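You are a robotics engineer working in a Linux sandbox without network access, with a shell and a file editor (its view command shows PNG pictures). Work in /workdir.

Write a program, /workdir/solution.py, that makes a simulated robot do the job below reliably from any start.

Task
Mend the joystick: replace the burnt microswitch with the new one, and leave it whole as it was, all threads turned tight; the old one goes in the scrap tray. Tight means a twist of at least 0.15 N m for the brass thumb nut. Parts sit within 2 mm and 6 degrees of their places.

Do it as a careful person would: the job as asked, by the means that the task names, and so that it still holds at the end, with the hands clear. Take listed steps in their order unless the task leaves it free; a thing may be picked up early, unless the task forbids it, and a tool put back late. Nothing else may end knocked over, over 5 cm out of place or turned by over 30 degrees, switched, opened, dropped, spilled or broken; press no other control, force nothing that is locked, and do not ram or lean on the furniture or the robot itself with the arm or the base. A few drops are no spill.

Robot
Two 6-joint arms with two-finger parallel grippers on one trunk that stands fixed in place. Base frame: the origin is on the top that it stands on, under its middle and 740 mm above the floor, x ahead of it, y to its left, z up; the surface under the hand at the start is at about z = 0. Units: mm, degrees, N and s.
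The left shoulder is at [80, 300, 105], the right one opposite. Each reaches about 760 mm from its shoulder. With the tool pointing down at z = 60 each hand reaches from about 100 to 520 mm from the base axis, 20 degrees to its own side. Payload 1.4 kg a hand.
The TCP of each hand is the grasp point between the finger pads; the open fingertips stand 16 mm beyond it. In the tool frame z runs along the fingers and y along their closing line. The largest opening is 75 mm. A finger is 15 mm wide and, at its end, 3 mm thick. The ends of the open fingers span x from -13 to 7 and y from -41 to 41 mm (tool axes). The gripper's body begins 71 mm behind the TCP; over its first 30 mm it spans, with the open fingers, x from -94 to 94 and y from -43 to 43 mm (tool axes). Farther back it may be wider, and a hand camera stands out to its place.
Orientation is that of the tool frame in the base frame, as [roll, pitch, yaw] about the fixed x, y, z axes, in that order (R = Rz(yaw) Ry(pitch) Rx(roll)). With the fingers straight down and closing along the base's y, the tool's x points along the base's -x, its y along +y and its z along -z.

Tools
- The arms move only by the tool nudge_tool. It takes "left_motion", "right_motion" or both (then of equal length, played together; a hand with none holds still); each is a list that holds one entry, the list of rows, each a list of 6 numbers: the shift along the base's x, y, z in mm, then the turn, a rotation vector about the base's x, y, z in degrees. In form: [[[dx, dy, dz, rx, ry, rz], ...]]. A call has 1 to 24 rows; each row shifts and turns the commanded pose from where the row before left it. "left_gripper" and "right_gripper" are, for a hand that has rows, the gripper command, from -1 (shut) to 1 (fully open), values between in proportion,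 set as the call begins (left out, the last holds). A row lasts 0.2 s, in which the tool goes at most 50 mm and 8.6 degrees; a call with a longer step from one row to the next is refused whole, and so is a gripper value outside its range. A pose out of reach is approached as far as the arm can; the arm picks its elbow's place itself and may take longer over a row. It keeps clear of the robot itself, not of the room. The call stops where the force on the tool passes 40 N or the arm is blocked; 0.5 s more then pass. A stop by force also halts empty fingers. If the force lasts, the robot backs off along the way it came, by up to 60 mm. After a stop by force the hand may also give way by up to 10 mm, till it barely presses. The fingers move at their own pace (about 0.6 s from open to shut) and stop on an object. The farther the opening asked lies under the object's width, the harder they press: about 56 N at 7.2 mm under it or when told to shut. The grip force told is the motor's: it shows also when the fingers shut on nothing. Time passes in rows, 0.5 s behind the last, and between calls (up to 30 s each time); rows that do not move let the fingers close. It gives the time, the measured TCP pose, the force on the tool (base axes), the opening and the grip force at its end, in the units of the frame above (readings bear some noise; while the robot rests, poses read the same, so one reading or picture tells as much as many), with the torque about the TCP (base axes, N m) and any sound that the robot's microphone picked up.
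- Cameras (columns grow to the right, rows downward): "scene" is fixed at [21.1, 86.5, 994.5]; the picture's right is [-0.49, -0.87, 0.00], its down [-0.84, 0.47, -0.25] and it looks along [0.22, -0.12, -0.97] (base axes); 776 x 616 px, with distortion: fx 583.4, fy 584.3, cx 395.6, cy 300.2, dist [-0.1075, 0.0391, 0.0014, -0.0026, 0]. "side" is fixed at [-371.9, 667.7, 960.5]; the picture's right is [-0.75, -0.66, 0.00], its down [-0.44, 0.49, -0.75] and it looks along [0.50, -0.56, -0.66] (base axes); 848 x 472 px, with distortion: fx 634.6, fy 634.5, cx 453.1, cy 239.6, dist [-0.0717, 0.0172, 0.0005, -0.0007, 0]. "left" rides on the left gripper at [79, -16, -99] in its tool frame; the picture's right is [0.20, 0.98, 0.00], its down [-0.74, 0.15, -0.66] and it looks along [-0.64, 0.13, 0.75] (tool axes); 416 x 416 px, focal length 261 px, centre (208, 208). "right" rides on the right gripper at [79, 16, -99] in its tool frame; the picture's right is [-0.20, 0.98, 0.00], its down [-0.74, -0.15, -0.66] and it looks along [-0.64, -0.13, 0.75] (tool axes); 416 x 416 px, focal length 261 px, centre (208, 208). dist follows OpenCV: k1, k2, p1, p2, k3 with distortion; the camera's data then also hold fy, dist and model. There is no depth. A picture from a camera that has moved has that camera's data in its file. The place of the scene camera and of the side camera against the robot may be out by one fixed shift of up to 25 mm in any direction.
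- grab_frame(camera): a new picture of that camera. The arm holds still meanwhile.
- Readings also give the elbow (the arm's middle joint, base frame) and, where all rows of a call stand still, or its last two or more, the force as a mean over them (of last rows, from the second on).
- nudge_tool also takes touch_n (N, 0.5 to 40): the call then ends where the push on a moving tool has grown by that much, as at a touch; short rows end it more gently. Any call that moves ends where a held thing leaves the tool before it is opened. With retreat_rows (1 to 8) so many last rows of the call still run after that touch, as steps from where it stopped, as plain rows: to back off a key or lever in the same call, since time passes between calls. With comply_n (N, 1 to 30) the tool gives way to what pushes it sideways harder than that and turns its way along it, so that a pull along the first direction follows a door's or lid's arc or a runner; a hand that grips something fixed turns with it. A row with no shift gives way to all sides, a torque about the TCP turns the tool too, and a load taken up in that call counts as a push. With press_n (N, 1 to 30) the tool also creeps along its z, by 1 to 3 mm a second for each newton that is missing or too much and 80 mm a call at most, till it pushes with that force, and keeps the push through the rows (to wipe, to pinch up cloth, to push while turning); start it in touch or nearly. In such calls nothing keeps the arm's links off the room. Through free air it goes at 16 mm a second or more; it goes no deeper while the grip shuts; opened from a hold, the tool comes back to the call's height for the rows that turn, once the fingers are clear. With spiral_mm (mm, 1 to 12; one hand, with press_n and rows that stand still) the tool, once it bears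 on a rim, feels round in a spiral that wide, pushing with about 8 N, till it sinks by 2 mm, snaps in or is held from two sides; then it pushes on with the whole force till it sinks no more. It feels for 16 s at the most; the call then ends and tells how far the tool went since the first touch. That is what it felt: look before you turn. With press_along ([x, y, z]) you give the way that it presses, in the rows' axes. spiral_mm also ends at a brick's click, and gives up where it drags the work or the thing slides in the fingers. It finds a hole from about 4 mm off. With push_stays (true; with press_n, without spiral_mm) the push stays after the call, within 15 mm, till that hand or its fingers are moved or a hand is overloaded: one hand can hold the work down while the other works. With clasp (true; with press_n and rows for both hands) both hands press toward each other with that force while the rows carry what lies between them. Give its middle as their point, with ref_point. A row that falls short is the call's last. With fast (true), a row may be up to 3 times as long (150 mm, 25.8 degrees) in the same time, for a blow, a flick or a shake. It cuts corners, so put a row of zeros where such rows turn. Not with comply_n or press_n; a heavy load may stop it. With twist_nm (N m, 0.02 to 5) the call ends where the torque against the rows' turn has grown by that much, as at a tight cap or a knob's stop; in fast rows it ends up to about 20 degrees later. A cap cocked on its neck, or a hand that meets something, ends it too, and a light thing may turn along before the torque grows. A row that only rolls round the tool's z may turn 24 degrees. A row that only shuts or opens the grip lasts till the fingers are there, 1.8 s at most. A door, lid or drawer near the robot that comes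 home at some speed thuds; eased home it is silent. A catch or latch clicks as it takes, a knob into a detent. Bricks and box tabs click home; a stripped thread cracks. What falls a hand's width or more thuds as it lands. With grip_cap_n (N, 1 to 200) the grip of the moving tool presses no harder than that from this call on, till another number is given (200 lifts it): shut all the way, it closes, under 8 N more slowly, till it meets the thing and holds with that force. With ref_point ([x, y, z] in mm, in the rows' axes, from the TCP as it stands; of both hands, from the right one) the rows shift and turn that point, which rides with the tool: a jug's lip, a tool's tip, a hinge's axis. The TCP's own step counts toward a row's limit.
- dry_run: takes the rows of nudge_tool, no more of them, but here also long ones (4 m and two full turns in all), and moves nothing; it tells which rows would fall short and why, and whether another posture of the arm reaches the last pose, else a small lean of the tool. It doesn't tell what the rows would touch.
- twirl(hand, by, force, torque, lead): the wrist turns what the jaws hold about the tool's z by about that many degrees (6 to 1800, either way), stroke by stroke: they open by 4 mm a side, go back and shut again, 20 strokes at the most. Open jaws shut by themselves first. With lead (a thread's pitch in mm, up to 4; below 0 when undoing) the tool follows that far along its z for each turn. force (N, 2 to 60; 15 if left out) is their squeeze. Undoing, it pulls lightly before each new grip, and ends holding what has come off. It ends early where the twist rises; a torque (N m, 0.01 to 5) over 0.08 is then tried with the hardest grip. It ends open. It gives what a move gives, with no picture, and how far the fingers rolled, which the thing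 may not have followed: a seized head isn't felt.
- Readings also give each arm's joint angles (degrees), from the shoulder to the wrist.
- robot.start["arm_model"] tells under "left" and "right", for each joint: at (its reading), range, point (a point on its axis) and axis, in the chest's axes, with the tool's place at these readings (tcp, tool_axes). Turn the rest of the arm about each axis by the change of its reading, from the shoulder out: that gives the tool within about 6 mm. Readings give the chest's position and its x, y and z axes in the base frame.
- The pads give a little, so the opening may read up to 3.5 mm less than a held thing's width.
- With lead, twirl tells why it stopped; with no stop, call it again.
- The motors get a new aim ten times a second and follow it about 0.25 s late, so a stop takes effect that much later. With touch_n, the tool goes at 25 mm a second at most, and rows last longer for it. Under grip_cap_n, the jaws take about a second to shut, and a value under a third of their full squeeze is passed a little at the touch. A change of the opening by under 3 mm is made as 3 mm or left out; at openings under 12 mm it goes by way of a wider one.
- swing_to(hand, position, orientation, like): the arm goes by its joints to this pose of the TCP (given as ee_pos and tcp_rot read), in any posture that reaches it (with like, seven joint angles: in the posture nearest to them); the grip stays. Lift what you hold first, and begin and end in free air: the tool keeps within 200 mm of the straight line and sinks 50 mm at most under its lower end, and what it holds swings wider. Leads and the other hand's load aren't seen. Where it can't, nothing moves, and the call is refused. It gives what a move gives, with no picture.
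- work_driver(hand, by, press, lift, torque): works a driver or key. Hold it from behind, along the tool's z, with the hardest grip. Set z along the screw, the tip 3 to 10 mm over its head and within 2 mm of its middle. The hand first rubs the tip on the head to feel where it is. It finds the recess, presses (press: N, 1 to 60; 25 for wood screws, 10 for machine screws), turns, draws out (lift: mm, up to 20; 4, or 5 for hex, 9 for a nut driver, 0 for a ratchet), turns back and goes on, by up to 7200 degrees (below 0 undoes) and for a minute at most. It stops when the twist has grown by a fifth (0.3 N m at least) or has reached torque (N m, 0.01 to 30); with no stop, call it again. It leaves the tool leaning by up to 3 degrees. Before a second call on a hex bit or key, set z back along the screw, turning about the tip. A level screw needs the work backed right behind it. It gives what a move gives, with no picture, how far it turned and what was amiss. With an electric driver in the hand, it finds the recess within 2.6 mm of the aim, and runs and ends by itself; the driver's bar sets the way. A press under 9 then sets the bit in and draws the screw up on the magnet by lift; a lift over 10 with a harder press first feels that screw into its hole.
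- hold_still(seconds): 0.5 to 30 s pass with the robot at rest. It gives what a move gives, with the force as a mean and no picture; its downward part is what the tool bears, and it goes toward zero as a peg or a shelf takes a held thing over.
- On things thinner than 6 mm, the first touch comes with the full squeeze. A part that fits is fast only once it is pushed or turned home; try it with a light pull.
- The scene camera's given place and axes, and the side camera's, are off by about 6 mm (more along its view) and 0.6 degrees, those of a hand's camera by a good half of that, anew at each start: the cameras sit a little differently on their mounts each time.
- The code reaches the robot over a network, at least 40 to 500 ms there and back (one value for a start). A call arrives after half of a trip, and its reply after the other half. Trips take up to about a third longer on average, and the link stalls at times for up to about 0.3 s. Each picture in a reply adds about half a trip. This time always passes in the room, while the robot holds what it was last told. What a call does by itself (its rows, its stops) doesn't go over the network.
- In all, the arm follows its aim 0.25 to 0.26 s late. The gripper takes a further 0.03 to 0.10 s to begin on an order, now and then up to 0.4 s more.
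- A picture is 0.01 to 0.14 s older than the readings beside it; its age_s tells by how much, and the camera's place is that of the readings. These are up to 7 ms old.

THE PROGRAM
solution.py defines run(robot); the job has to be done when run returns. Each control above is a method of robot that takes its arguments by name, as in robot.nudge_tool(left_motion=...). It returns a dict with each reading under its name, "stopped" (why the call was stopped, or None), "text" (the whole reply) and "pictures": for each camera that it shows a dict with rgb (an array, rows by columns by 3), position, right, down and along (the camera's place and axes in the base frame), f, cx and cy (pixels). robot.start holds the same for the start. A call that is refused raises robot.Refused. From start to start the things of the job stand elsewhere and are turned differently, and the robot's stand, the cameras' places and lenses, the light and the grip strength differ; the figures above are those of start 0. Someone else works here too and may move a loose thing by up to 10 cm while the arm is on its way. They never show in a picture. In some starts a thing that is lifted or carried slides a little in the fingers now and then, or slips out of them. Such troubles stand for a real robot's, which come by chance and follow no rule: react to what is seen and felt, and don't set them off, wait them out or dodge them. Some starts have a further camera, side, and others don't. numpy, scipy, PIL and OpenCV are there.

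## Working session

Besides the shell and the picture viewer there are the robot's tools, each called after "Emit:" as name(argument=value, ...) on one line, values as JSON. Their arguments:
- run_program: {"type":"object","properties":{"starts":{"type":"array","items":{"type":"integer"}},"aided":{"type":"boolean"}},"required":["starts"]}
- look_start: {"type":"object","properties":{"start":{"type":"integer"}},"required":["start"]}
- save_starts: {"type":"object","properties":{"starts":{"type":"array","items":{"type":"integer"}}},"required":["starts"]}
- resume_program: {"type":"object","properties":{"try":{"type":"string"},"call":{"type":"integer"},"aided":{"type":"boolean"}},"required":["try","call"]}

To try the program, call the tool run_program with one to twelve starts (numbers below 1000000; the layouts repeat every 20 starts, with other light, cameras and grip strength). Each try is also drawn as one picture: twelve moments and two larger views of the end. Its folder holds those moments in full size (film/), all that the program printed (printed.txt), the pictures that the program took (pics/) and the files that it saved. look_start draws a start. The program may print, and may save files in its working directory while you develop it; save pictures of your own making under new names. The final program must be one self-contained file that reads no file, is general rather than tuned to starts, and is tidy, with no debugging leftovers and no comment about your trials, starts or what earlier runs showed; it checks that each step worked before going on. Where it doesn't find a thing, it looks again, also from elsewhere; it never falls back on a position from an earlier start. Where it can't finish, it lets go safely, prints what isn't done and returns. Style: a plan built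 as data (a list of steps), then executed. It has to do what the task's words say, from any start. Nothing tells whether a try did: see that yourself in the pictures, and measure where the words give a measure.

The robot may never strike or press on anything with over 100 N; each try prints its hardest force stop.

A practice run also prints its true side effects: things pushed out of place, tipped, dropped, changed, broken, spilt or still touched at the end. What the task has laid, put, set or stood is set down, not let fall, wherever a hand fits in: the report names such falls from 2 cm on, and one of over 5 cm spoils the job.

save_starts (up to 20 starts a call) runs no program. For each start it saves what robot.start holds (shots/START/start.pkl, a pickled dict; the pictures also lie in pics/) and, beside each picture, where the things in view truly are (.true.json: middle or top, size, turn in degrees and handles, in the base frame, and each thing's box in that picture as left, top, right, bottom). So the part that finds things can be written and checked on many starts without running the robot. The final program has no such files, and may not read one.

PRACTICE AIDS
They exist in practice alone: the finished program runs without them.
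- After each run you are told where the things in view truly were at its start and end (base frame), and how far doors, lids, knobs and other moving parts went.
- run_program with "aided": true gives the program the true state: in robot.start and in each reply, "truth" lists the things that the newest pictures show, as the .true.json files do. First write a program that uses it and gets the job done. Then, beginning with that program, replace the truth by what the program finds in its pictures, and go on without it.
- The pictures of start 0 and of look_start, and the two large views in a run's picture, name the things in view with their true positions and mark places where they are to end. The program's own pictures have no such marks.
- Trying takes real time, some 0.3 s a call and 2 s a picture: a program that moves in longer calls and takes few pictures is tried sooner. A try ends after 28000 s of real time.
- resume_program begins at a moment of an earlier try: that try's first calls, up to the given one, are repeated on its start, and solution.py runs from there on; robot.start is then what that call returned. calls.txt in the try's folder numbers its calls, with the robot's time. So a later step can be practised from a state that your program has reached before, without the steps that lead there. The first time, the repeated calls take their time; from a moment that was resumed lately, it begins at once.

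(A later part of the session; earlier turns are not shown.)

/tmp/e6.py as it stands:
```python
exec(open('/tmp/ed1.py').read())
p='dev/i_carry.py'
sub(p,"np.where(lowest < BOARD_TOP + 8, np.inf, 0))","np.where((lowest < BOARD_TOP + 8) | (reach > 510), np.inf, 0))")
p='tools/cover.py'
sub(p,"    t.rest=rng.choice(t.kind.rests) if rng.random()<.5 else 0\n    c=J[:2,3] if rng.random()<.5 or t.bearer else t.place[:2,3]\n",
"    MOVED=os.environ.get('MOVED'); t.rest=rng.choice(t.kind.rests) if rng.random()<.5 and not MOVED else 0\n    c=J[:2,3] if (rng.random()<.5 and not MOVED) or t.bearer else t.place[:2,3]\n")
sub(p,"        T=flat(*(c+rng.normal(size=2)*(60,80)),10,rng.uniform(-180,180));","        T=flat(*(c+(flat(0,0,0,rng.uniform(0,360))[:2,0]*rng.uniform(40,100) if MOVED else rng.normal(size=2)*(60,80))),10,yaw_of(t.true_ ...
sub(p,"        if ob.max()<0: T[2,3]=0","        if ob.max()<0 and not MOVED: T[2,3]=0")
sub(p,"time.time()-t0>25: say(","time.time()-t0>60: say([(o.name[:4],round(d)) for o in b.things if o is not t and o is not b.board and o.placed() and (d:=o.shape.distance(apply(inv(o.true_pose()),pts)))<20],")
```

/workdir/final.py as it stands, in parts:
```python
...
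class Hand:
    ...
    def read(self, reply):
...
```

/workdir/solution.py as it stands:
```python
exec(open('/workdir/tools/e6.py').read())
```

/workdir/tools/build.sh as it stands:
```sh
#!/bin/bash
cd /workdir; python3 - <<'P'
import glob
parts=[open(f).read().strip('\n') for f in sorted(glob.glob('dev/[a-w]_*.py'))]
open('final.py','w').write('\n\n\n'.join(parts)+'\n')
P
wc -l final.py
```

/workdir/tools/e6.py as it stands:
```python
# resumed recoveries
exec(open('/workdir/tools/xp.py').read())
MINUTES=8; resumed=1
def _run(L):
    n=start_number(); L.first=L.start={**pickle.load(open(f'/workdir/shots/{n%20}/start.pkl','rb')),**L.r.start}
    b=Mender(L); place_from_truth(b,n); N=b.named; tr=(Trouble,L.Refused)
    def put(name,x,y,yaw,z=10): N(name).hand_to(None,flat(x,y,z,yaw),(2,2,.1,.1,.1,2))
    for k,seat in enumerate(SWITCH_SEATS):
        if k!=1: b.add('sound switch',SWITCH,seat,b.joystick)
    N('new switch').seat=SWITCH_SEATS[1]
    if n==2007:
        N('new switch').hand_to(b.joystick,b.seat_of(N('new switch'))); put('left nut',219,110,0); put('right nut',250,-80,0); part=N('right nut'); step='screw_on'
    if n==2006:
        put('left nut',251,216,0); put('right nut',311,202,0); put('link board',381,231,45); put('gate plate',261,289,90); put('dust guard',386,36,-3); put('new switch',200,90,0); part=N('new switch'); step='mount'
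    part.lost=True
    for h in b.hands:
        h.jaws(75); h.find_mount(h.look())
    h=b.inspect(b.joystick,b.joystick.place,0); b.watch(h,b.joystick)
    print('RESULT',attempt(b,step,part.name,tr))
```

```bash
cd /workdir; cut -c1-220 runs/029_start2006/dev.txt | tail -70; cat runs/029_start2006/printed.txt | tail
```

```text
    go #16 left [320. 415. 170.] -35 miss [ 1.38  2.53  0.73  0.22 -0.61 -0.32] t 462.4
    go #18 right [139.  98.  59.] -244 miss [-2.33 -4.46  1.02  0.23  0.11 -0.06] t 469.2
    fit #19 sight new switch 0.88 27 [ 9.19  1.44  9.53 -2.52  0.66  1.36]
    come_down #20 miss [-0.17  0.44  0.07 -0.27 -0.29  0.11] F [0.3 1.2 0.6] w 38.1 0.1 t 471.5
    come_down #21 miss [ 0.51 -0.69 -0.17 -0.06  0.08  0.04] F [0.4 0.7 0.2] w 38.1 0.0 t 473.7
    fit #22 sight new switch 0.85 40 [ 0.26  0.88  0.86 -0.3  -0.1   0.09]
    come_down #23 miss [ 0.88  1.43  0.4   0.35  0.15 -0.22] F [-1.2 -1.8  0.3] w 38.1 0.0 t 475.9
    fit #24 sight new switch 0.86 41 [-1.38  0.26 -0.89 -0.35 -0.01  0.23]
    come_down #25 miss [-0.    0.2   0.84  0.35 -0.31 -0.04] F [-0.4  0.3  1. ] w 38.1 0.1 t 478.2
    come_down #26 miss [-1.22  0.01  1.   -0.27  0.17  0.07] F [-0.4 -1.   0.7] w 38.1 0.1 t 480.4
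    come_down #27 miss [-0.4  -0.02  2.12  0.35 -0.08 -0.1 ] F [ 0.9 -1.4 -0.3] w 38.1 0.0 t 482.6
    jaws #28 24.5 27.6 24.6 [-0.1  0.3  2.9]
    pick #29 miss [ 0.84 -0.25 -1.05 -0.32  0.09  0.28] F [-0.3  1.6  0.1] w 27.6 24.9 t 485.9
    fit #30 watch_held new switch 0.86 30 [ 0.02 -0.04  0.09 -0.08 -0.12  0.  ]
    fit #30 watch_held new switch 0.86 30 [-0.02 -0.3   0.26 -0.75 -0.19  0.03]
    go #31 right [236. -32.  49.] 45 miss [-0.6   0.46  0.73 -0.5   0.01 -0.09] t 491.1
    fit #32 watch_held new switch 0.68 24 [ 0.02 -0.04 -0.07 -0.1   0.04  0.01]
    fit #32 watch_held new switch 0.68 23 [-0.02 -0.78  0.35 -0.93  0.06  0.04]
    lower #33 miss [ 0.15 -0.63 -1.96  0.03  0.45  0.36] F [0.1 0.6 0.6] w 27.6 24.2 t 492.7
    sink #34 miss [ 0.35  0.32  0.66 -0.04  0.1   0.3 ] F [ 0.7 -0.4  2.7] w 27.6 24.7 t 493.8
    SINK True 1.5
    sink #35 miss [ 0.72  0.2   2.81  0.09 -0.51  0.04] F [-2.1 -1.9  6. ] w 27.6 25.2 t 495.0
    SINK False 1.5
    release #36 miss [-0.58  0.7   0.46  0.24  0.05 -0.19] F [ 0.7  1.1 -0.9] w 27.6 24.7 t 495.8
    jaws #37 38.6 38.4 0.0 [ 1.   0.3 -0.6]
    release #38 miss [ 0.92  0.65 -1.8   0.17  0.12 -0.29] F [ 0.3  0.6 -0.5] w 38.4 0.0 t 498.7
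    go #39 right [ 171. -132.  170.] 57 miss [ 0.84  1.24 -0.4   0.42 -0.28 -0.31] t 501.4
    spot #40 find right new switch [('0.63', 241, -26, 10, 138, '0.81', (0, 0), '')]
== close_look new switch #40
    go #41 right [242. -25. 116.] 57 miss [ 0.95 -1.39 -0.13  0.26 -0.22 -0.04] t 506.9
    spot #42 close_look right new switch [('0.70', 240, -28, 10, 136, '0.83', (0, 0), ''), ('0.32', 233, -38, 22, 170, '0.45', (90, 0), '')]
== pick new switch #42 left
    go #43 right [ 320. -415.  170.] 35 miss [ 1.94 -0.18  1.72 -0.76 -0.28  0.37] t 514.3
    go #45 left [235. -33.  50.] 45 miss [-1.57  3.51  3.31  0.17  0.03  0.3 ] t 521.8
    fit #46 sight new switch 0.79 50 [ 1.23 -2.4  -0.02  0.27 -0.8   0.34]
    come_down #47 miss [ 0.68 -2.01 -0.23 -0.51  0.02  0.2 ] F [-0.8  0.1 -0.6] w 37.5 0.0 t 524.1
    come_down #48 miss [ 1.01 -0.3  -0.52  0.01 -0.1   0.13] F [-0.1 -0.4  2.2] w 37.5 0.1 t 526.3
    fit #49 sight new switch 0.66 40 [-0.74 -1.35  0.09  0.44 -0.53  0.35]
    jaws #50 24.5 27.6 20.1 [ 0.4 -0.9  2.2]
    pick #51 miss [ 0.36 -1.47 -5.01  0.38  0.24 -0.15] F [-0.4 -0.6  0. ] w 27.3 20.4 t 529.8
    fit #52 watch_held new switch 0.81 38 [ 0.14 -0.35  0.3  -0.07 -0.16 -0.22]
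    fit #52 watch_held new switch 0.81 38 [ 0.13 -0.08  0.45 -0.69 -0.22 -0.26]
    go #53 left [215.  90. 125.] 0 miss [ 1.63 -4.69  1.8  -0.17  0.12 -0.32] t 533.5
    fit #54 sight joystick 0.76 175 [ 0.13 -0.07  0.03  0.59 -0.48  0.06]
    fit #54 watch_held new switch 0.77 31 [ 0.04  0.1  -0.06  0.01 -0.09 -0.09]
    fit #54 watch_held new switch 0.77 31 [ 0.03  0.29  0.02  0.18 -0.13 -0.08]
    come_down #55 miss [-0.66  1.55 -3.9   0.62  0.11  0.25] F [-0.5 -0.2  0.3] w 27.3 19.6 t 535.9
    fit #56 sight joystick 0.72 152 [ 0.73  0.69 -0.31  0.15 -0.21  0.07]
    fit #56 watch_held new switch 0.69 29 [ 0.01 -0.05  0.05 -0.06 -0.    0.02]
    fit #56 watch_held new switch 0.70 30 [ 0.    0.06  0.16 -1.01  0.01  0.06]
    come_down #57 miss [ 0.35  0.86 -2.14  0.41  0.11  0.23] F [-0.4  0.2  0.9] w 27.3 19.7 t 538.4
    fit #58 sight joystick 0.73 153 [-0.43 -0.1   0.2  -0.01 -0.18  0.01]
    fit #58 watch_held new switch 0.73 31 [-0.   -0.03  0.03 -0.06 -0.05 -0.04]
    fit #58 watch_held new switch 0.72 31 [-0.   -0.08  0.07 -1.22 -0.13 -0.09]
    come_down #59 miss [-0.15  0.18 -0.42 -0.2   0.08  0.04] F [-0.2  0.3  0.3] w 27.3 20.7 t 540.8
    fit #60 sight joystick 0.73 152 [ 0.11 -0.19  0.35  0.01 -0.08 -0.04]
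    fit #60 watch_held new switch 0.78 33 [-0.   -0.01  0.02 -0.08 -0.05 -0.04]
    fit #60 watch_held new switch 0.79 34 [-0.03 -0.09  0.12 -2.19 -0.26 -0.21]
    sink #61 miss [-0.25  0.44 -0.53  0.1   0.1  -0.22] F [ 0.2 -0.8  0.5] w 27.3 19.8 t 542.6
    SINK True 3.5
    sink #62 miss [ 0.22 -0.24  3.47  0.11  0.1  -0.25] F [-1.2 -0.3  3.6] w 27.3 20.0 t 544.0
    SINK True 4
    WORK True #62
    release #63 miss [ 0.04  0.02 -0.26  0.    0.   -0.02] F [-1.  -0.1  2.8] w 27.3 20.3 t 544.7
    jaws #64 38.3 38.4 0.0 [-1.   0.1  0.2]
    release #65 miss [-0.82  1.32  0.99 -0.29 -0.11  0.1 ] F [ 0.  -0.5 -0.5] w 38.4 0.1 t 547.7
    fit #66 sight joystick 0.75 240 [-0.29 -0.69  0.19  0.08  0.04  0.21]
    fit #66 seated new switch 0.85 49 [-0.14  0.18  0.18 -0.41 -0.32  0.07]
RESULT True
END 547.7 66 cpu 35.97994491
```

Emit:
resume_program(try="023_start2007", call=294, aided=true)

```text
start 2007: the program ran to its end; ended at 836 s after 136 calls; force stops 0; side effects: lv nut1 is still touched; picture: runs/030_start2007/film.png
truly, at the start (base frame, mm): microswitch middle [279.0, 169.0, 15.0], turned 33.0 degrees; link board middle [248.0, -10.0, 101.0], turned -90.0 degrees; gate plate middle [248.0, -10.0, 109.0], turned -90.0 degrees; dust guard middle [248.0, -10.0, 118.0], turned -90.0 degrees; brass thumb nut middle [248.0, 35.0, 128.0], turned -90.0 degrees; brass thumb nut middle [248.0, -55.0, 128.0], turned -90.0 degrees; burnt microswitch middle [222.0, -10.0, 93.0], turned 90.0 degrees; scrap tray top [240.0, -225.0, 14.0], turned -90.0 degrees; duster middle [299.0, 435.0, 23.0], its own corners [[287.0, 523.0, 25.0], [280.0, 437.0, 5.0], [260.0, 379.0, 10.0], [378.0, 436.0, 6.0]], 19% lying open; scrap tray middle [240.0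, -225.0, 21.0], turned -90.0 degrees; rag tub middle [290.0, 435.0, 20.0], turned -90.0 degrees; fuses case middle [667.0, 342.0, 32.0], turned -92.0 degrees; joystick kit board middle [320.0, -10.0, 5.0], turned -90.0 degrees; joystick leaflet middle [614.0, -44.0, 133.0], turned -92.0 degrees; arcade joystick middle [248.0, -10.0, 70.0], turned -90.0 degrees; springs case middle [660.0, 510.0, 32.0], turned -87.0 degrees
truly, at the end (base frame, mm): microswitch middle [222.0, -10.0, 93.0], turned 90.0 degrees; link board middle [248.0, -11.0, 101.0], turned -90.0 degrees; gate plate middle [248.0, -11.0, 109.0], turned -90.0 degrees; dust guard middle [248.0, -11.0, 118.0], turned -90.0 degrees; brass thumb nut middle [219.0, 110.0, 17.0], turned 50.0 degrees; brass thumb nut middle [248.0, -55.0, 131.0], turned 52.0 degrees; burnt microswitch middle [241.0, -224.0, 19.0], turned 90.0 degrees; scrap tray top [240.0, -226.0, 14.0], turned -90.0 degrees; arcade joystick middle [248.0, -10.0, 70.0], turned -90.0 degrees; duster middle [299.0, 435.0, 23.0], its own corners [[287.0, 523.0, 25.0], [280.0, 437.0, 5.0], [260.0, 379.0, 10.0], [378.0, 436.0, 6.0]], 19% lying open; joystick kit board middle [320.0, -10.0, 5.0], turned -90.0 degrees; rag tub middle [290.0, 435.0, 20.0], turned -90.0 degrees; scrap tray middle [240.0, -226.0, 21.0], turned -90.0 degrees; joystick leaflet middle [614.0, -44.0, 133.0], turned -92.0 degrees; springs case middle [660.0, 510.0, 32.0], turned -87.0 degrees; fuses case middle [667.0, 342.0, 32.0], turned -92.0 degrees
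```

```bash
cd /workdir; grep -v "^    fit\|SINK" runs/030_start2007/dev.txt | cut -c1-200 | head -120; cat runs/030_start2007/printed.txt | tail -5
```

```text
    jaws #1 75 75.0 0.0 [-0.8  0.1 -0.3]
    jaws #3 75 74.8 0.2 [ 1.1  0.5 -0.3]
    go #5 right [255.   1. 171.] 57 miss [-0.03 -2.   -0.56  0.16 -0.23  0.59] t 576.3
STEP screw_on right nut #6 t None
== screw_on right nut #6
    go #7 right [ 170. -173.  170.] 49 miss [-0.6   1.4   0.57 -0.13  0.05  0.05] t 578.9
    spot #8 find right right nut [('0.60', 254, -177, 22, 147, '0.74', (90, 0), '')]
== close_look right nut #8
    go #9 right [ 278. -157.   69.] 33 miss [ 0.35 -0.34  0.29  0.08 -0.1   0.45] t 583.2
    spot #10 close_look right right nut [('0.39', 254, -175, 22, -18, '0.50', (-90, 0), ''), ('0.31', 254, -223, 26, -107, '0.46', (90, 0), '')]
    go #11 right [ 252. -144.   69.] -256 miss [ 1.44 -0.97 -1.61 -0.05  0.08 -0.46] t 589.2
    spot #12 close_look right right nut [('0.58', 257, -181, 22, -179, '0.67', (90, 0), '')]
== start_nut right nut #12 right
== turn_over right nut #12
== pick right nut #12 right
    go #13 right [ 257. -173.   68.] -269 miss [-0.83  0.26  0.87  0.32  0.22  0.33] t 603.0
    come_down #15 miss [ 0.22 -0.64  0.07 -0.25 -0.34 -0.3 ] F [ 0.9 -0.1  0.1] w 39.8 0.0 t 605.6
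    come_down #16 miss [ 0.36  0.69  0.34 -0.07 -0.07  0.14] F [-0.1 -0.1  0.1] w 39.8 0.0 t 608.0
    come_down #18 miss [-0.42  0.56 -0.31  0.21  0.05  0.14] F [ 0.8 -0.2  0.7] w 39.8 0.0 t 610.5
    jaws #20 20.5 23.3 21.2 [0.1 0.7 0.3]
    pick #21 miss [ 1.33  0.95 -0.21  0.21 -0.21 -0.01] F [ 0.4  0.  -0.9] w 23.3 21.1 t 614.5
The right nut does not show clearly in the hand.
== set_down right nut #22 (array([ 243.8, -130. ,   22. ]), 90)
    go #23 right [ 250. -130.   49.] 1 miss [-0.37  0.06  0.53 -0.28  0.13 -0.06] t 619.5
    lower #25 miss [ 0.01  0.33  1.01  0.19 -0.09  0.28] F [-0.7 -0.5  0.3] w 23.3 21.5 t 621.3
    sink #26 miss [-0.22  0.23  1.47  0.13 -0.07  0.1 ] F [0.4 0.6 3.6] w 23.3 21.4 t 623.0
    sink #27 miss [-0.19  0.22  4.07  0.13 -0.07  0.09] F [0.7 0.4 7.6] w 23.3 21.8 t 624.5
    release #28 miss [-0.29 -0.1   0.35 -0.05  0.07 -0.02] F [ 0.6  0.1 -1.9] w 23.3 21.8 t 625.4
    jaws #29 40.3 40.3 0.1 [ 0.3  0.9 -0.3]
    release #30 miss [ 0.64  0.49  0.33  0.15 -0.24 -0.08] F [ 0.   0.  -0.1] w 40.3 0.0 t 629.2
== pick right nut #31 right
    go #32 right [ 250. -130.   69.] 0 miss [ 0.21  0.88  0.74  0.02 -0.63 -0.09] t 631.5
    come_down #34 miss [-0.18 -0.53 -0.41 -0.19 -0.22 -0.01] F [0.1 0.9 1.5] w 40.3 0.1 t 634.1
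    come_down #35 miss [-1.29 -0.72 -1.27 -0.22  0.27  0.07] F [-0.3 -0.8  0.1] w 40.3 0.2 t 636.4
    come_down #37 miss [0.67 0.18 0.02 0.29 0.11 0.25] F [ 0.  -0.7  1.2] w 40.3 0.1 t 639.0
    jaws #39 20.5 22.8 16.3 [1.6 0.4 2.4]
    pick #40 miss [ 0.31 -0.05 -1.21  0.17 -0.07  0.2 ] F [-0.4  0.1 -0.6] w 22.8 16.3 t 642.9
    go #42 right [ 250. -130.   50.] 45 miss [-0.7  -3.06 -2.03 -0.59  0.09 -0.38] t 646.6
    lower #44 miss [-1.65  1.48 -0.98  0.11  0.25  0.36] F [-0.9 -0.4 -0.1] w 22.8 16.5 t 648.5
    sink #45 miss [-0.3   1.17  3.92  0.15  0.38  0.09] F [-0.1  0.5 -0.3] w 22.8 16.2 t 650.0
    release #46 miss [ 0.14 -1.6  -0.4  -0.19  0.12 -0.07] F [ 0.1  0.7 -0.1] w 22.8 15.5 t 650.9
    jaws #47 39.8 39.8 0.0 [ 0.1 -0.1  0. ]
    release #48 miss [ 1.48  1.95  1.88  0.42 -0.67  0.04] F [0.4 0.1 0.4] w 39.8 0.0 t 654.1
    go #49 right [ 158. -211.  170.] 42 miss [ 0.91  2.42  1.05  0.85 -0.3   0.21] t 656.6
    spot #50 find right right nut [('0.65', 260, -121, 22, 0, '0.88', (180, 0), '')]
== close_look right nut #50
    go #51 right [ 254. -126.  134.] 42 miss [-0.78  1.29 -0.36  0.12 -0.01  0.04] t 660.4
    spot #52 close_look right right nut [('0.59', 260, -119, 22, 0, '0.74', (180, 0), '')]
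== turn_over right nut #52
== pick right nut #52 right
    go #53 right [ 262. -127.   52.] 90 miss [ 0.69 -1.02 -0.37 -0.5  -0.01 -0.38] t 668.4
    come_down #55 miss [-0.07 -0.95 -0.44  0.31  0.02 -0.12] F [0.  0.1 0.8] w 39.8 0.0 t 671.0
    come_down #56 miss [ 0.37  0.34  0.87 -0.07  0.07 -0.08] F [ 0.2 -0.8  1.1] w 39.8 0.1 t 673.3
    come_down #58 miss [-0.36  0.44 -0.66 -0.41  0.24 -0.09] F [0.  0.5 0.1] w 39.8 0.0 t 676.0
    jaws #60 20.5 23.1 20.9 [ 0.4 -0.5  1.8]
    pick #61 miss [-0.59 -0.28 -2.31 -0.08  0.09  0.27] F [ 1.8  0.1 -1.1] w 23.1 21.6 t 679.9
    go #64 right [ 290. -134.   51.] -45 miss [ 0.76  0.18  2.09  0.62 -0.56  0.3 ] t 687.0
    lower #66 miss [-0.57 -0.45 -0.76 -0.18  0.48 -0.23] F [ 0.1 -0.5 -0.3] w 23.1 21.6 t 689.0
    sink #67 miss [-0.14 -0.29  2.54 -0.15  0.45 -0.18] F [-0.4 -0.5  2.3] w 23.1 21.6 t 690.5
    release #68 miss [-0.13 -0.39  1.14 -0.01  0.28 -0.05] F [-0.8 -0.1 -0.8] w 23.1 21.7 t 691.4
    jaws #69 40.1 40.0 0.1 [-0.3 -0.1 -0.2]
    release #70 miss [ 0.15 -0.19 -0.62 -0.12  0.71  0.01] F [-0.4  0.3 -0.7] w 40.0 0.0 t 695.2
    go #71 right [ 190. -207.  170.] 36 miss [-0.47  0.08 -0.14 -0.08  0.5  -0.62] t 699.4
    spot #72 find right right nut [('0.66', 289, -137, 22, -136, '0.82', (90, 0), ''), ('0.21', 223, -13, 100, -109, '0.60', (90, 0), 'A87')]
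== close_look right nut #72
    go #73 right [ 284. -128.  119.] 37 miss [ 0.89 -1.14  1.18 -0.18 -0.    0.35] t 704.6
    spot #74 close_look right right nut [('0.39', 281, -125, 22, 45, '0.45', (90, 0), '')]
    go #75 right [ 285. -121.   94.] -254 miss [ 1.    0.57 -1.41  0.46 -0.12  0.02] t 710.2
    spot #76 close_look right right nut [('0.79', 291, -136, 22, -135, '0.86', (90, 0), '')]
== turn_over right nut #76
== pick right nut #76 right
    go #77 right [ 291. -135.   69.] -226 miss [-0.76 -0.    2.45  0.02 -0.21 -0.19] t 722.6
    come_down #79 miss [-0.76 -0.07 -0.94 -0.16  0.2   0.34] F [ 0.1  0.5 -0.4] w 40.0 0.1 t 725.1
    come_down #80 miss [ 0.11  0.23  0.37  0.01 -0.17 -0.  ] F [-1.4  0.8  0.7] w 40.0 0.0 t 727.5
    jaws #82 20.5 23.1 16.9 [-0.1 -0.3  0.9]
    pick #83 miss [-0.49 -0.04 -2.12 -0.08  0.23  0.05] F [ 1.3  1.  -0.5] w 23.0 16.6 t 731.4
== set_down right nut #84 (array([ 231.8, -130. ,   22. ]), 90)
    go #86 right [ 232. -130.   51.] 0 miss [-0.66 -0.57 -0.57 -0.6   0.63 -0.1 ] t 738.5
    lower #88 miss [-1.01 -1.14 -0.62 -0.32  0.23  0.19] F [0.3 1.1 0.3] w 23.0 17.1 t 740.4
    sink #89 miss [-0.02 -0.1   2.16 -0.15  0.03  0.19] F [-0.3 -0.1  4.8] w 23.0 17.3 t 741.9
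    release #90 miss [-0.15 -0.3  -0.36 -0.11  0.07  0.06] F [ 0.6 -1.  -0.8] w 23.0 17.1 t 742.8
    jaws #91 40.0 40.0 0.0 [-0.4 -0.2 -1.3]
    release #92 miss [-0.28 -0.09 -1.19 -0.29  0.18  0.11] F [-0.5  0.  -1.1] w 40.0 0.1 t 746.8
== pick right nut #93 right
    go #94 right [ 240. -130.   69.] 0 miss [-0.46 -0.48  0.3   0.06 -0.33  0.19] t 749.8
    come_down #96 miss [ 1.1   0.17 -0.12 -0.25 -0.26  0.13] F [-0.2 -0.2 -0.5] w 40.0 0.1 t 752.4
    come_down #97 miss [-0.02  0.44  0.13  0.1   0.01 -0.14] F [-0.4  0.4  0.7] w 40.0 0.2 t 754.7
    jaws #99 20.5 23.1 18.3 [0.4 1.3 1.4]
    pick #100 miss [ 1.61  1.3  -0.93 -0.08  0.11  0.  ] F [ 0.3 -0.3 -0.8] w 23.1 17.1 t 758.6
    go #102 right [ 250. -130.   49.] 45 miss [-0.06 -1.95 -1.62 -0.47  0.21 -0.43] t 762.4
    lower #104 miss [ 0.52 -0.13  0.15 -0.29  0.09  0.  ] F [-0.5  0.2  0.6] w 23.1 18.2 t 764.3
    sink #105 miss [ 1.12  0.91  2.01  0.05 -0.28  0.1 ] F [-0.6 -1.7  1.6] w 23.1 17.3 t 765.8
    release #106 miss [-0.37  0.33 -0.    0.13 -0.02  0.17] F [ 0.5 -1.2 -1.9] w 23.1 17.3 t 766.7
    jaws #107 40.1 40.2 0.0 [ 1.6 -0.7 -0.1]
    release #108 miss [ 1.56  1.1   0.94  0.46 -0.55  0.15] F [-0.8  0.3 -0.5] w 40.2 0.1 t 769.9
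    go #109 right [ 160. -211.  170.] 42 miss [ 1.01  1.91  0.4   0.62 -0.12 -0.09] t 772.9
    spot #110 find right right nut [('0.73', 250, -132, 10, 0, '0.85', (0, 0), ''), ('0.46', 241, -140, 22, -45, '0.61', (-90, 0), '')]
== close_look right nut #110
    go #111 right [ 251. -130.  117.] 42 miss [-0.82  0.84  2.    0.27 -0.12  0.22] t 776.7
    spot #112 close_look right right nut [('0.73', 251, -130, 10, 0, '0.76', (0, 0), ''), ('0.33', 254, -229, 22, 1, '0.55', (-90, 0), '')]
== pick right nut #112 right
    go #113 right [ 251. -130.   53.] 0 miss [ 0.74 -0.32  1.36 -0.25 -0.17  0.34] t 781.8
    come_down #115 miss [ 0.15  0.44 -0.45  0.45 -0.04 -0.3 ] F [0.4 0.7 0.1] w 40.0 0.0 t 784.4
    come_down #116 miss [-0.03 -0.24  0.18 -0.31  0.11 -0.11] F [-0.8  0.1  0.2] w 40.0 0.1 t 786.8
    jaws #118 20.5 23.1 18.3 [0.  0.5 2. ]
    pick #119 miss [-1.64 -1.11 -2.31 -0.22  0.3  -0.03] F [-0.9 -0.3 -1.5] w 23.1 17.8 t 790.6
    go #122 right [250. -55. 156.] -184 miss [ 1.25 -1.14 -1.35  0.52  0.53 -0.64] t 799.8
    come_down #124 miss [-0.1   0.98 -1.44 -0.35 -0.08  0.2 ] F [ 0.5 -0.1 -0.5] w 23.1 17.3 t 802.7
    come_down #125 miss [-0.38  0.45  1.93  0.32 -0.35  0.11] F [-0.1  0.8  0.3] w 23.1 17.3 t 805.0
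    start_nut #126 miss [0.51 0.72 4.35 0.26 0.22 0.01] F [0.1 0.8 6.4] w 23.1 17.2 t 807.3
    stroke #127 176 -67 (3,) {'press': 3} miss [-1.09  2.03 -0.85 -0.15 -0.11  0.68] F [-0.7 -0.2  0.7] M 0.02 w 23.1 17.2 h 5.72 t 810.9
    comes_off #128 miss [-0.44  0.73 -4.68 -0.41  0.05  0.28] F [-1.3  1.  -8. ] w 23.1 17.6 t 812.4
    comes_off #129 miss [-0.08  1.19 -0.88 -0.33 -0.02  0.25] F [-0.1  0.9 -0.6] w 23.1 17.7 t 813.3
    stroke #130 -67 176 () {} miss [ 0.28  1.19 -0.47 -0.18  0.02  0.04] F [1.2 0.7 0.6] M -0.01 w 40.0 0.1 h 5.72 t 817.0
    stroke #132 176 -67 (3,) {'press': np.int64(3)} miss [-0.31 -0.08 -0.87 -0.01 -0.16  0.43] F [-0.2  0.8  1.3] M 0.04 w 23.0 15.5 h 5.05 t 821.2
    stroke #133 -67 176 () {} miss [ 0.86  0.17 -0.03  0.4  -0.08 -0.1 ] F [0.3 1.3 1.7] M 0.0 w 40.0 0.0 h 5.05 t 824.9
    stroke #134 176 -67 (3,) {'press': np.int64(0)} miss [-0.26  1.35  0.4  -0.34  0.25  0.53] F [1.5 2.  1.5] M 0.01 w 23.1 11.5 h 4.37 t 828.7
    stroke #135 -67 176 () {} miss [ 0.67 -1.62  0.24 -0.39  0.09 -0.31] F [0.5 1.1 1.5] M 0.0 w 40.0 0.1 h 4.37 t 832.4
    stroke #136 176 -67 (3,) {'press': np.int64(0)} miss [-0.96  0.92 -0.04 -0.07 -0.05  0.43] F [3.  1.7 0.3] M 0.03 w 23.0 15.3 h 3.70 t 836.2
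CRASH Traceback (most recent call last):
```

```bash
cd /workdir; tail -5 runs/030_start2007/dev.txt | cut -c1-200; bash tools/build.sh; python3 -m pyflakes final.py 2>&1 | head; cat dev/g_bench.py
```

```text
              ~~~~~~~~~~~~~~~~~~~~~^^^^^^^^^^^^^^^^^^^^^^^^^^^^^^^^^^^^^^^^^^^^^^
  File "<string>", line 11, in f
TimeoutError: real time is up

END 836.2 136 cpu 48.441841895
2182 final.py
python3.13: No module named pyflakes
# ---------------------------------------------------------------- what stands where

SIGHT_NOISE = np.diag([0.15] * 3 + [0.05] * 3) ** 2
CREEP = np.array([0.3, 0.3, 0, 0, 0, 0.1])      # what a loose thing may move between two looks
SHOVE = np.array([3.0, 3.0, 0, 0, 0, 2.0])      # and when it has been pushed or put down
REST = ((320, 415, 170), -35)                   # place and heading of the left tool; the right one's are mirrored
STATIONS = (((230, 290, 200), -90), ((230, 110, 200), -90), ((170, 170, 200), -15), ((330, 130, 190), -110),
            ((200, 230, 200), 50), ((130, 120, 200), -110))   # likewise, to look round from


class Thing:
    """A rigid thing. Its place is given in the frame of what bears it: a hand, another thing or the room."""

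    def __init__(self, belief, name, kind, place=None, bearer=None):
        self.belief, self.name, self.kind, self.shape = belief, name, kind, kind.shape
        self.place, self.bearer, self.lost = place, bearer, place is None
        self.seat, self.rest = place.copy() if bearer else None, UPRIGHT
        self.mistaken = []   # poses at which it was found, and could not be picked up so far
        self.span = belief.enrol(self, np.zeros((6, 6)))

    def true_pose(self):
        return self.place if self.bearer is None else self.bearer.true_pose() @ self.place

    def heart(self):
        return self.true_pose() @ pose(self.shape.heart)

    def base(self):
        """The thing that it is part of, else itself."""
        return self.bearer if isinstance(self.bearer, Thing) else self

    def placed(self):
        return self.base().place is not None

    def hand_to(self, bearer, T=None, doubt=np.zeros(6)):
        T = self.true_pose() if T is None else T
        if isinstance(self.bearer, Hand):
            self.bearer.held = None
        if isinstance(bearer, Hand):
            bearer.held = self
        self.bearer, self.place = bearer, T if bearer is None else inv(bearer.true_pose()) @ T
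        self.lost = False
        self.belief.loosen(self.span, self.telling(doubt), kept=0.0)

    def lose(self):
        """It is no longer where it was; it may have fallen straight down."""
        self.hand_to(None, flat(*self.true_pose()[:2, 3], BOARD_TOP) @ self.kind.lying(self.rest))
        self.lost = True

    def height(self):
        return self.kind.extent(self.rest)[2]

    def footing(self, T):
        """The frame of the ground under it, if it lies at this pose."""
        return T @ inv(self.kind.lying(self.rest))

    def telling(self, doubt):
        """A doubt in the axes of its footing, put in its own; nothing shows the turn of a round thing."""
        axes = np.abs(self.kind.lying(self.rest)[:3, :3]) if self.rest.angle else np.eye(3)
        return (np.reshape(doubt, (2, 3)) @ axes).ravel() * [1, 1, 1, 1, 1, self.kind.symmetry > 0]

    def adjust(self, step):
        if step.any():
            self.place = self.place @ pose(self.shape.heart) @ pose(step[:3], step[3:]) @ pose(-self.shape.heart)


class Bench:
    """The two hands and the things round them: sees them and keeps clear of them."""

    def __init__(self, robot):
        self.belief = Belief()
        self.hands = [Hand(robot, name, self.belief) for name in HANDS]
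        self.things = []
        self.add("robot's stand", STAND, np.eye(4))

    def add(self, *arguments):
        self.things.append(Thing(self.belief, *arguments))
        return self.things[-1]

    def other(self, hand):
        return self.hands[hand is self.hands[0]]

    def group(self, thing):
        return [thing] + [t for t in self.things if t.bearer is thing]

    # --- seeing

    def scenery(self, hand, left_out=()):
        """The other things as this hand's camera sees them: those that stand, and those that go with the hand."""
        to_camera = inv(hand.camera())
        rest = [t for t in self.things if t not in left_out and t.placed() and not t.base().lost]
        standing = [(t.shape, to_camera @ t.true_pose()) for t in rest if t.bearer is not hand]
        carried = [(t.shape, to_camera @ t.true_pose()) for t in rest if t.bearer is hand]
        return standing + [(WHOLE_HAND, to_camera @ self.other(hand).true_pose())], hand.own_parts() + carried

    def match(self, hand, picture, group, doubt):
        """Fit things that move as one with the first of them; the doubt is in its axes, about its heart."""
        frame = group[0].heart()
        parts = [(t.shape, inv(frame) @ t.true_pose()) for t in group]
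        doubt = np.diag(np.square(group[0].telling(doubt))) if np.ndim(doubt) == 1 else doubt
        return fit(picture, parts, inv(hand.camera()) @ frame, doubt, *self.scenery(hand, group))

    def colours(self, hand, picture, thing, T=None):
        """How well the picture shows a thing's colours at a pose."""
        T = thing.true_pose() if T is None else T
        return paint(picture, [(thing.shape, inv(hand.camera()) @ T)], sum(self.scenery(hand, [thing]), []))

    def rates(self, hand, thing):
        """How a standing thing would seem to move for each error that the belief holds."""
        rates = np.zeros((6, len(self.belief.doubt)))
        rates[:, hand.span] = -np.linalg.solve(carry(thing.heart(), hand.true_pose()[:3, 3]), hand.error_rates())
        rates[:, thing.span] = np.eye(6)
        return rates

    def sight(self, hand, thing, picture):
        """Fit a standing thing with all that it bears, and learn from it."""
        self.belief.loosen(thing.span, thing.telling(CREEP))
        rates = self.rates(hand, thing)
        doubt = 2 * rates @ self.belief.doubt @ rates.T + np.diag([1.0] * 3 + [0.3] * 3) ** 2
        found = self.match(hand, picture, self.group(thing), doubt)
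        if found.good:
            self.learn(hand, thing, found)
        return found.good

    def learn(self, hand, thing, found):
        """Share what a fit tells between the thing's pose and the arm's error; a surprise is put down to the thing."""
        rates = self.rates(hand, thing)
        for again in (True, False):
            spread = self.belief.doubt @ rates.T
            together = rates @ spread + SIGHT_NOISE
            blend = np.linalg.inv(np.eye(6) + found.sureness @ together)
            pull = blend @ found.told
            if not again or pull @ together @ pull < 20:
                break
            self.belief.loosen(thing.span, thing.telling(SHOVE))
        for member in self.belief.members:
            member.adjust(spread[member.span] @ pull)
        self.belief.doubt -= spread @ blend @ found.sureness @ spread.T
        self.belief.doubt = (self.belief.doubt + self.belief.doubt.T) / 2

    def watch(self, hand, thing):
        """Look at a standing thing, which has to be where it is believed to be."""
        for _ in range(2):
            picture = hand.look()
            if self.sight(hand, thing, picture):
                return picture
            self.belief.loosen(thing.span, thing.telling(SHOVE))
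        thing.lost = True
        raise Trouble(f"the {thing.name} is not where it was")

    def watch_held(self, hand, picture):
        """Correct the pose of the held part in the hand; it may have slid or swung between the pads."""
        part = hand.held
        axes = block_diag(*[part.place[:3, :3]] * 2)
        round_one = part.kind.symmetry == 0
        firm = (0.8, 0.3, 0.3, 0.3, 0.4, 0.7 * (not round_one))
        slid = (3.0, 0.4, 3.0, 0.5, 5.0, 1.0 * (not round_one))
        found, wider = (self.match(hand, picture, [part], axes.T @ np.diag(np.square(d)) @ axes) for d in (firm, slid))
        if wider.good and wider.share > found.share + 0.08:
            found = wider
        if found.good:
            part.adjust(found.step)
        return found.good

    # --- keeping clear

    def clearance(self, hand, q, opening, left_out=(), load=True):
        """How far the hand at these joint readings, with what it holds, stays from everything else."""
        points = hand_hull(opening)
        if load and hand.held:
            points = np.vstack([points, apply(hand.held.place, hand.held.shape.mid)])
        wrist = np.vstack(hand.chain.frames(q)[1][3:5, None] + WRIST_BALL)
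        points = np.vstack([apply(hand.true_pose(q), points), wrist[wrist[:, 2] < BOARD_TOP + STUD_TOP + 15]])
        standing = [(t.shape, t.true_pose()) for t in self.things if t.placed() and t is not hand.held and t not in left_out]
        standing.append((WHOLE_HAND, self.station(self.other(hand))))
        return min(points[:, 2].min(), hand.body_room(q), *(shape.distance(apply(inv(T), points)) for shape, T in standing))

    def station(self, hand, station=REST):
        (x, y, z), yaw = station
        return tool_at((x, hand.side * y, z), hand.side * yaw, 10)

    def route(self, hand, goal, opening, give):
        """The lowest way up, across and down that keeps clear, as joint readings."""
        end = hand.joints_for(goal, give=give)
        if end is None:
            raise Trouble(f"the {hand.name} arm does not reach")
        ends = [(hand.true_pose(q), self.clearance(hand, q, opening), [q]) for q in (hand.q, end)]

        def lack(a, b):
            """How much room is lacking between two postures, over what their ends leave."""
            count = int(np.abs(b - a)[:4].max() / 2.5 + np.abs(b - a)[5] / 12) + 3
            way = np.linspace(a, b, count)[1:]
            need = [min(14, *(room - 2 + 0.25 * norm(gap(T, E)[:2]) + 0.04 * abs(T - E)[2, 3] for E, room, _ in ends))
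                    for T in map(hand.true_pose, way)]
            return max(n - self.clearance(hand, q, opening) for n, q in zip(need, way))

        def crossings(a, b, round_about):
            """The straight way between two postures, and then ways that bend aside."""
            yield [a, b]
            for far, share, aside in product((45, 90) * round_about, (0.35, 0.65), [*np.eye(3), *-np.eye(3)[:2]]):
                q = a + share * (b - a)
                q = hand.joints_for(moved(hand.true_pose(q), far * aside), q, give=35)
                if q is not None:
                    yield [a, q, b]

        best, upright = (np.inf, None), 0.0
        for height in (0, 60, 95, 130, 155, 180, 205, 230):
            for T, _, steps in ends:
                q = hand.joints_for(raised(T, height - T[2, 3]), steps[-1], give=35) if T[2, 3] < height - 3 else None
                lacking = np.inf if q is None else lack(steps[-1], q)
                if lacking <= 8:
                    upright = max(upright, lacking)
                    steps.append(q)
            up, down = ends[0][2], ends[1][2][::-1]
            for across in crossings(up[-1], down[0], height > 200):
                offer = max(upright, *map(lack, across, across[1:])), (up[:-1] + across + down[1:])[1:]
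                best = min(best, offer, key=lambda offer: offer[0])
                if best[0] <= min(upright, 8):
                    return best[1]
        if best[0] > 8:
            raise Trouble(f"no clear way for the {hand.name} arm")
        return best[1]

    def travel(self, hand, goal, opening=None, give=15):
        """Take a hand to a pose, after the other one has gone to its rest."""
        self.rest(self.other(hand))
        self.go(hand, goal, opening, give)

    def rest(self, hand):
        if norm(gap(hand.true_pose(), self.station(hand))[:3]) > 30:
            self.go(hand, self.station(hand), None, 35)

    def go(self, hand, goal, opening, give):
        for _ in range(2):
            if hand.sweep(self.route(hand, goal, max(hand.width, opening or 0), give), opening=opening):
                return
        raise Trouble(f"the {hand.name} arm was stopped on its way")
```

```bash
cd /workdir; cp -r dev dev_v9; cp final.py solution.py; cp final.py final_v9.py; python3 -c "import ast;ast.parse(open('solution.py').read())"
```

```text
(no output)
```

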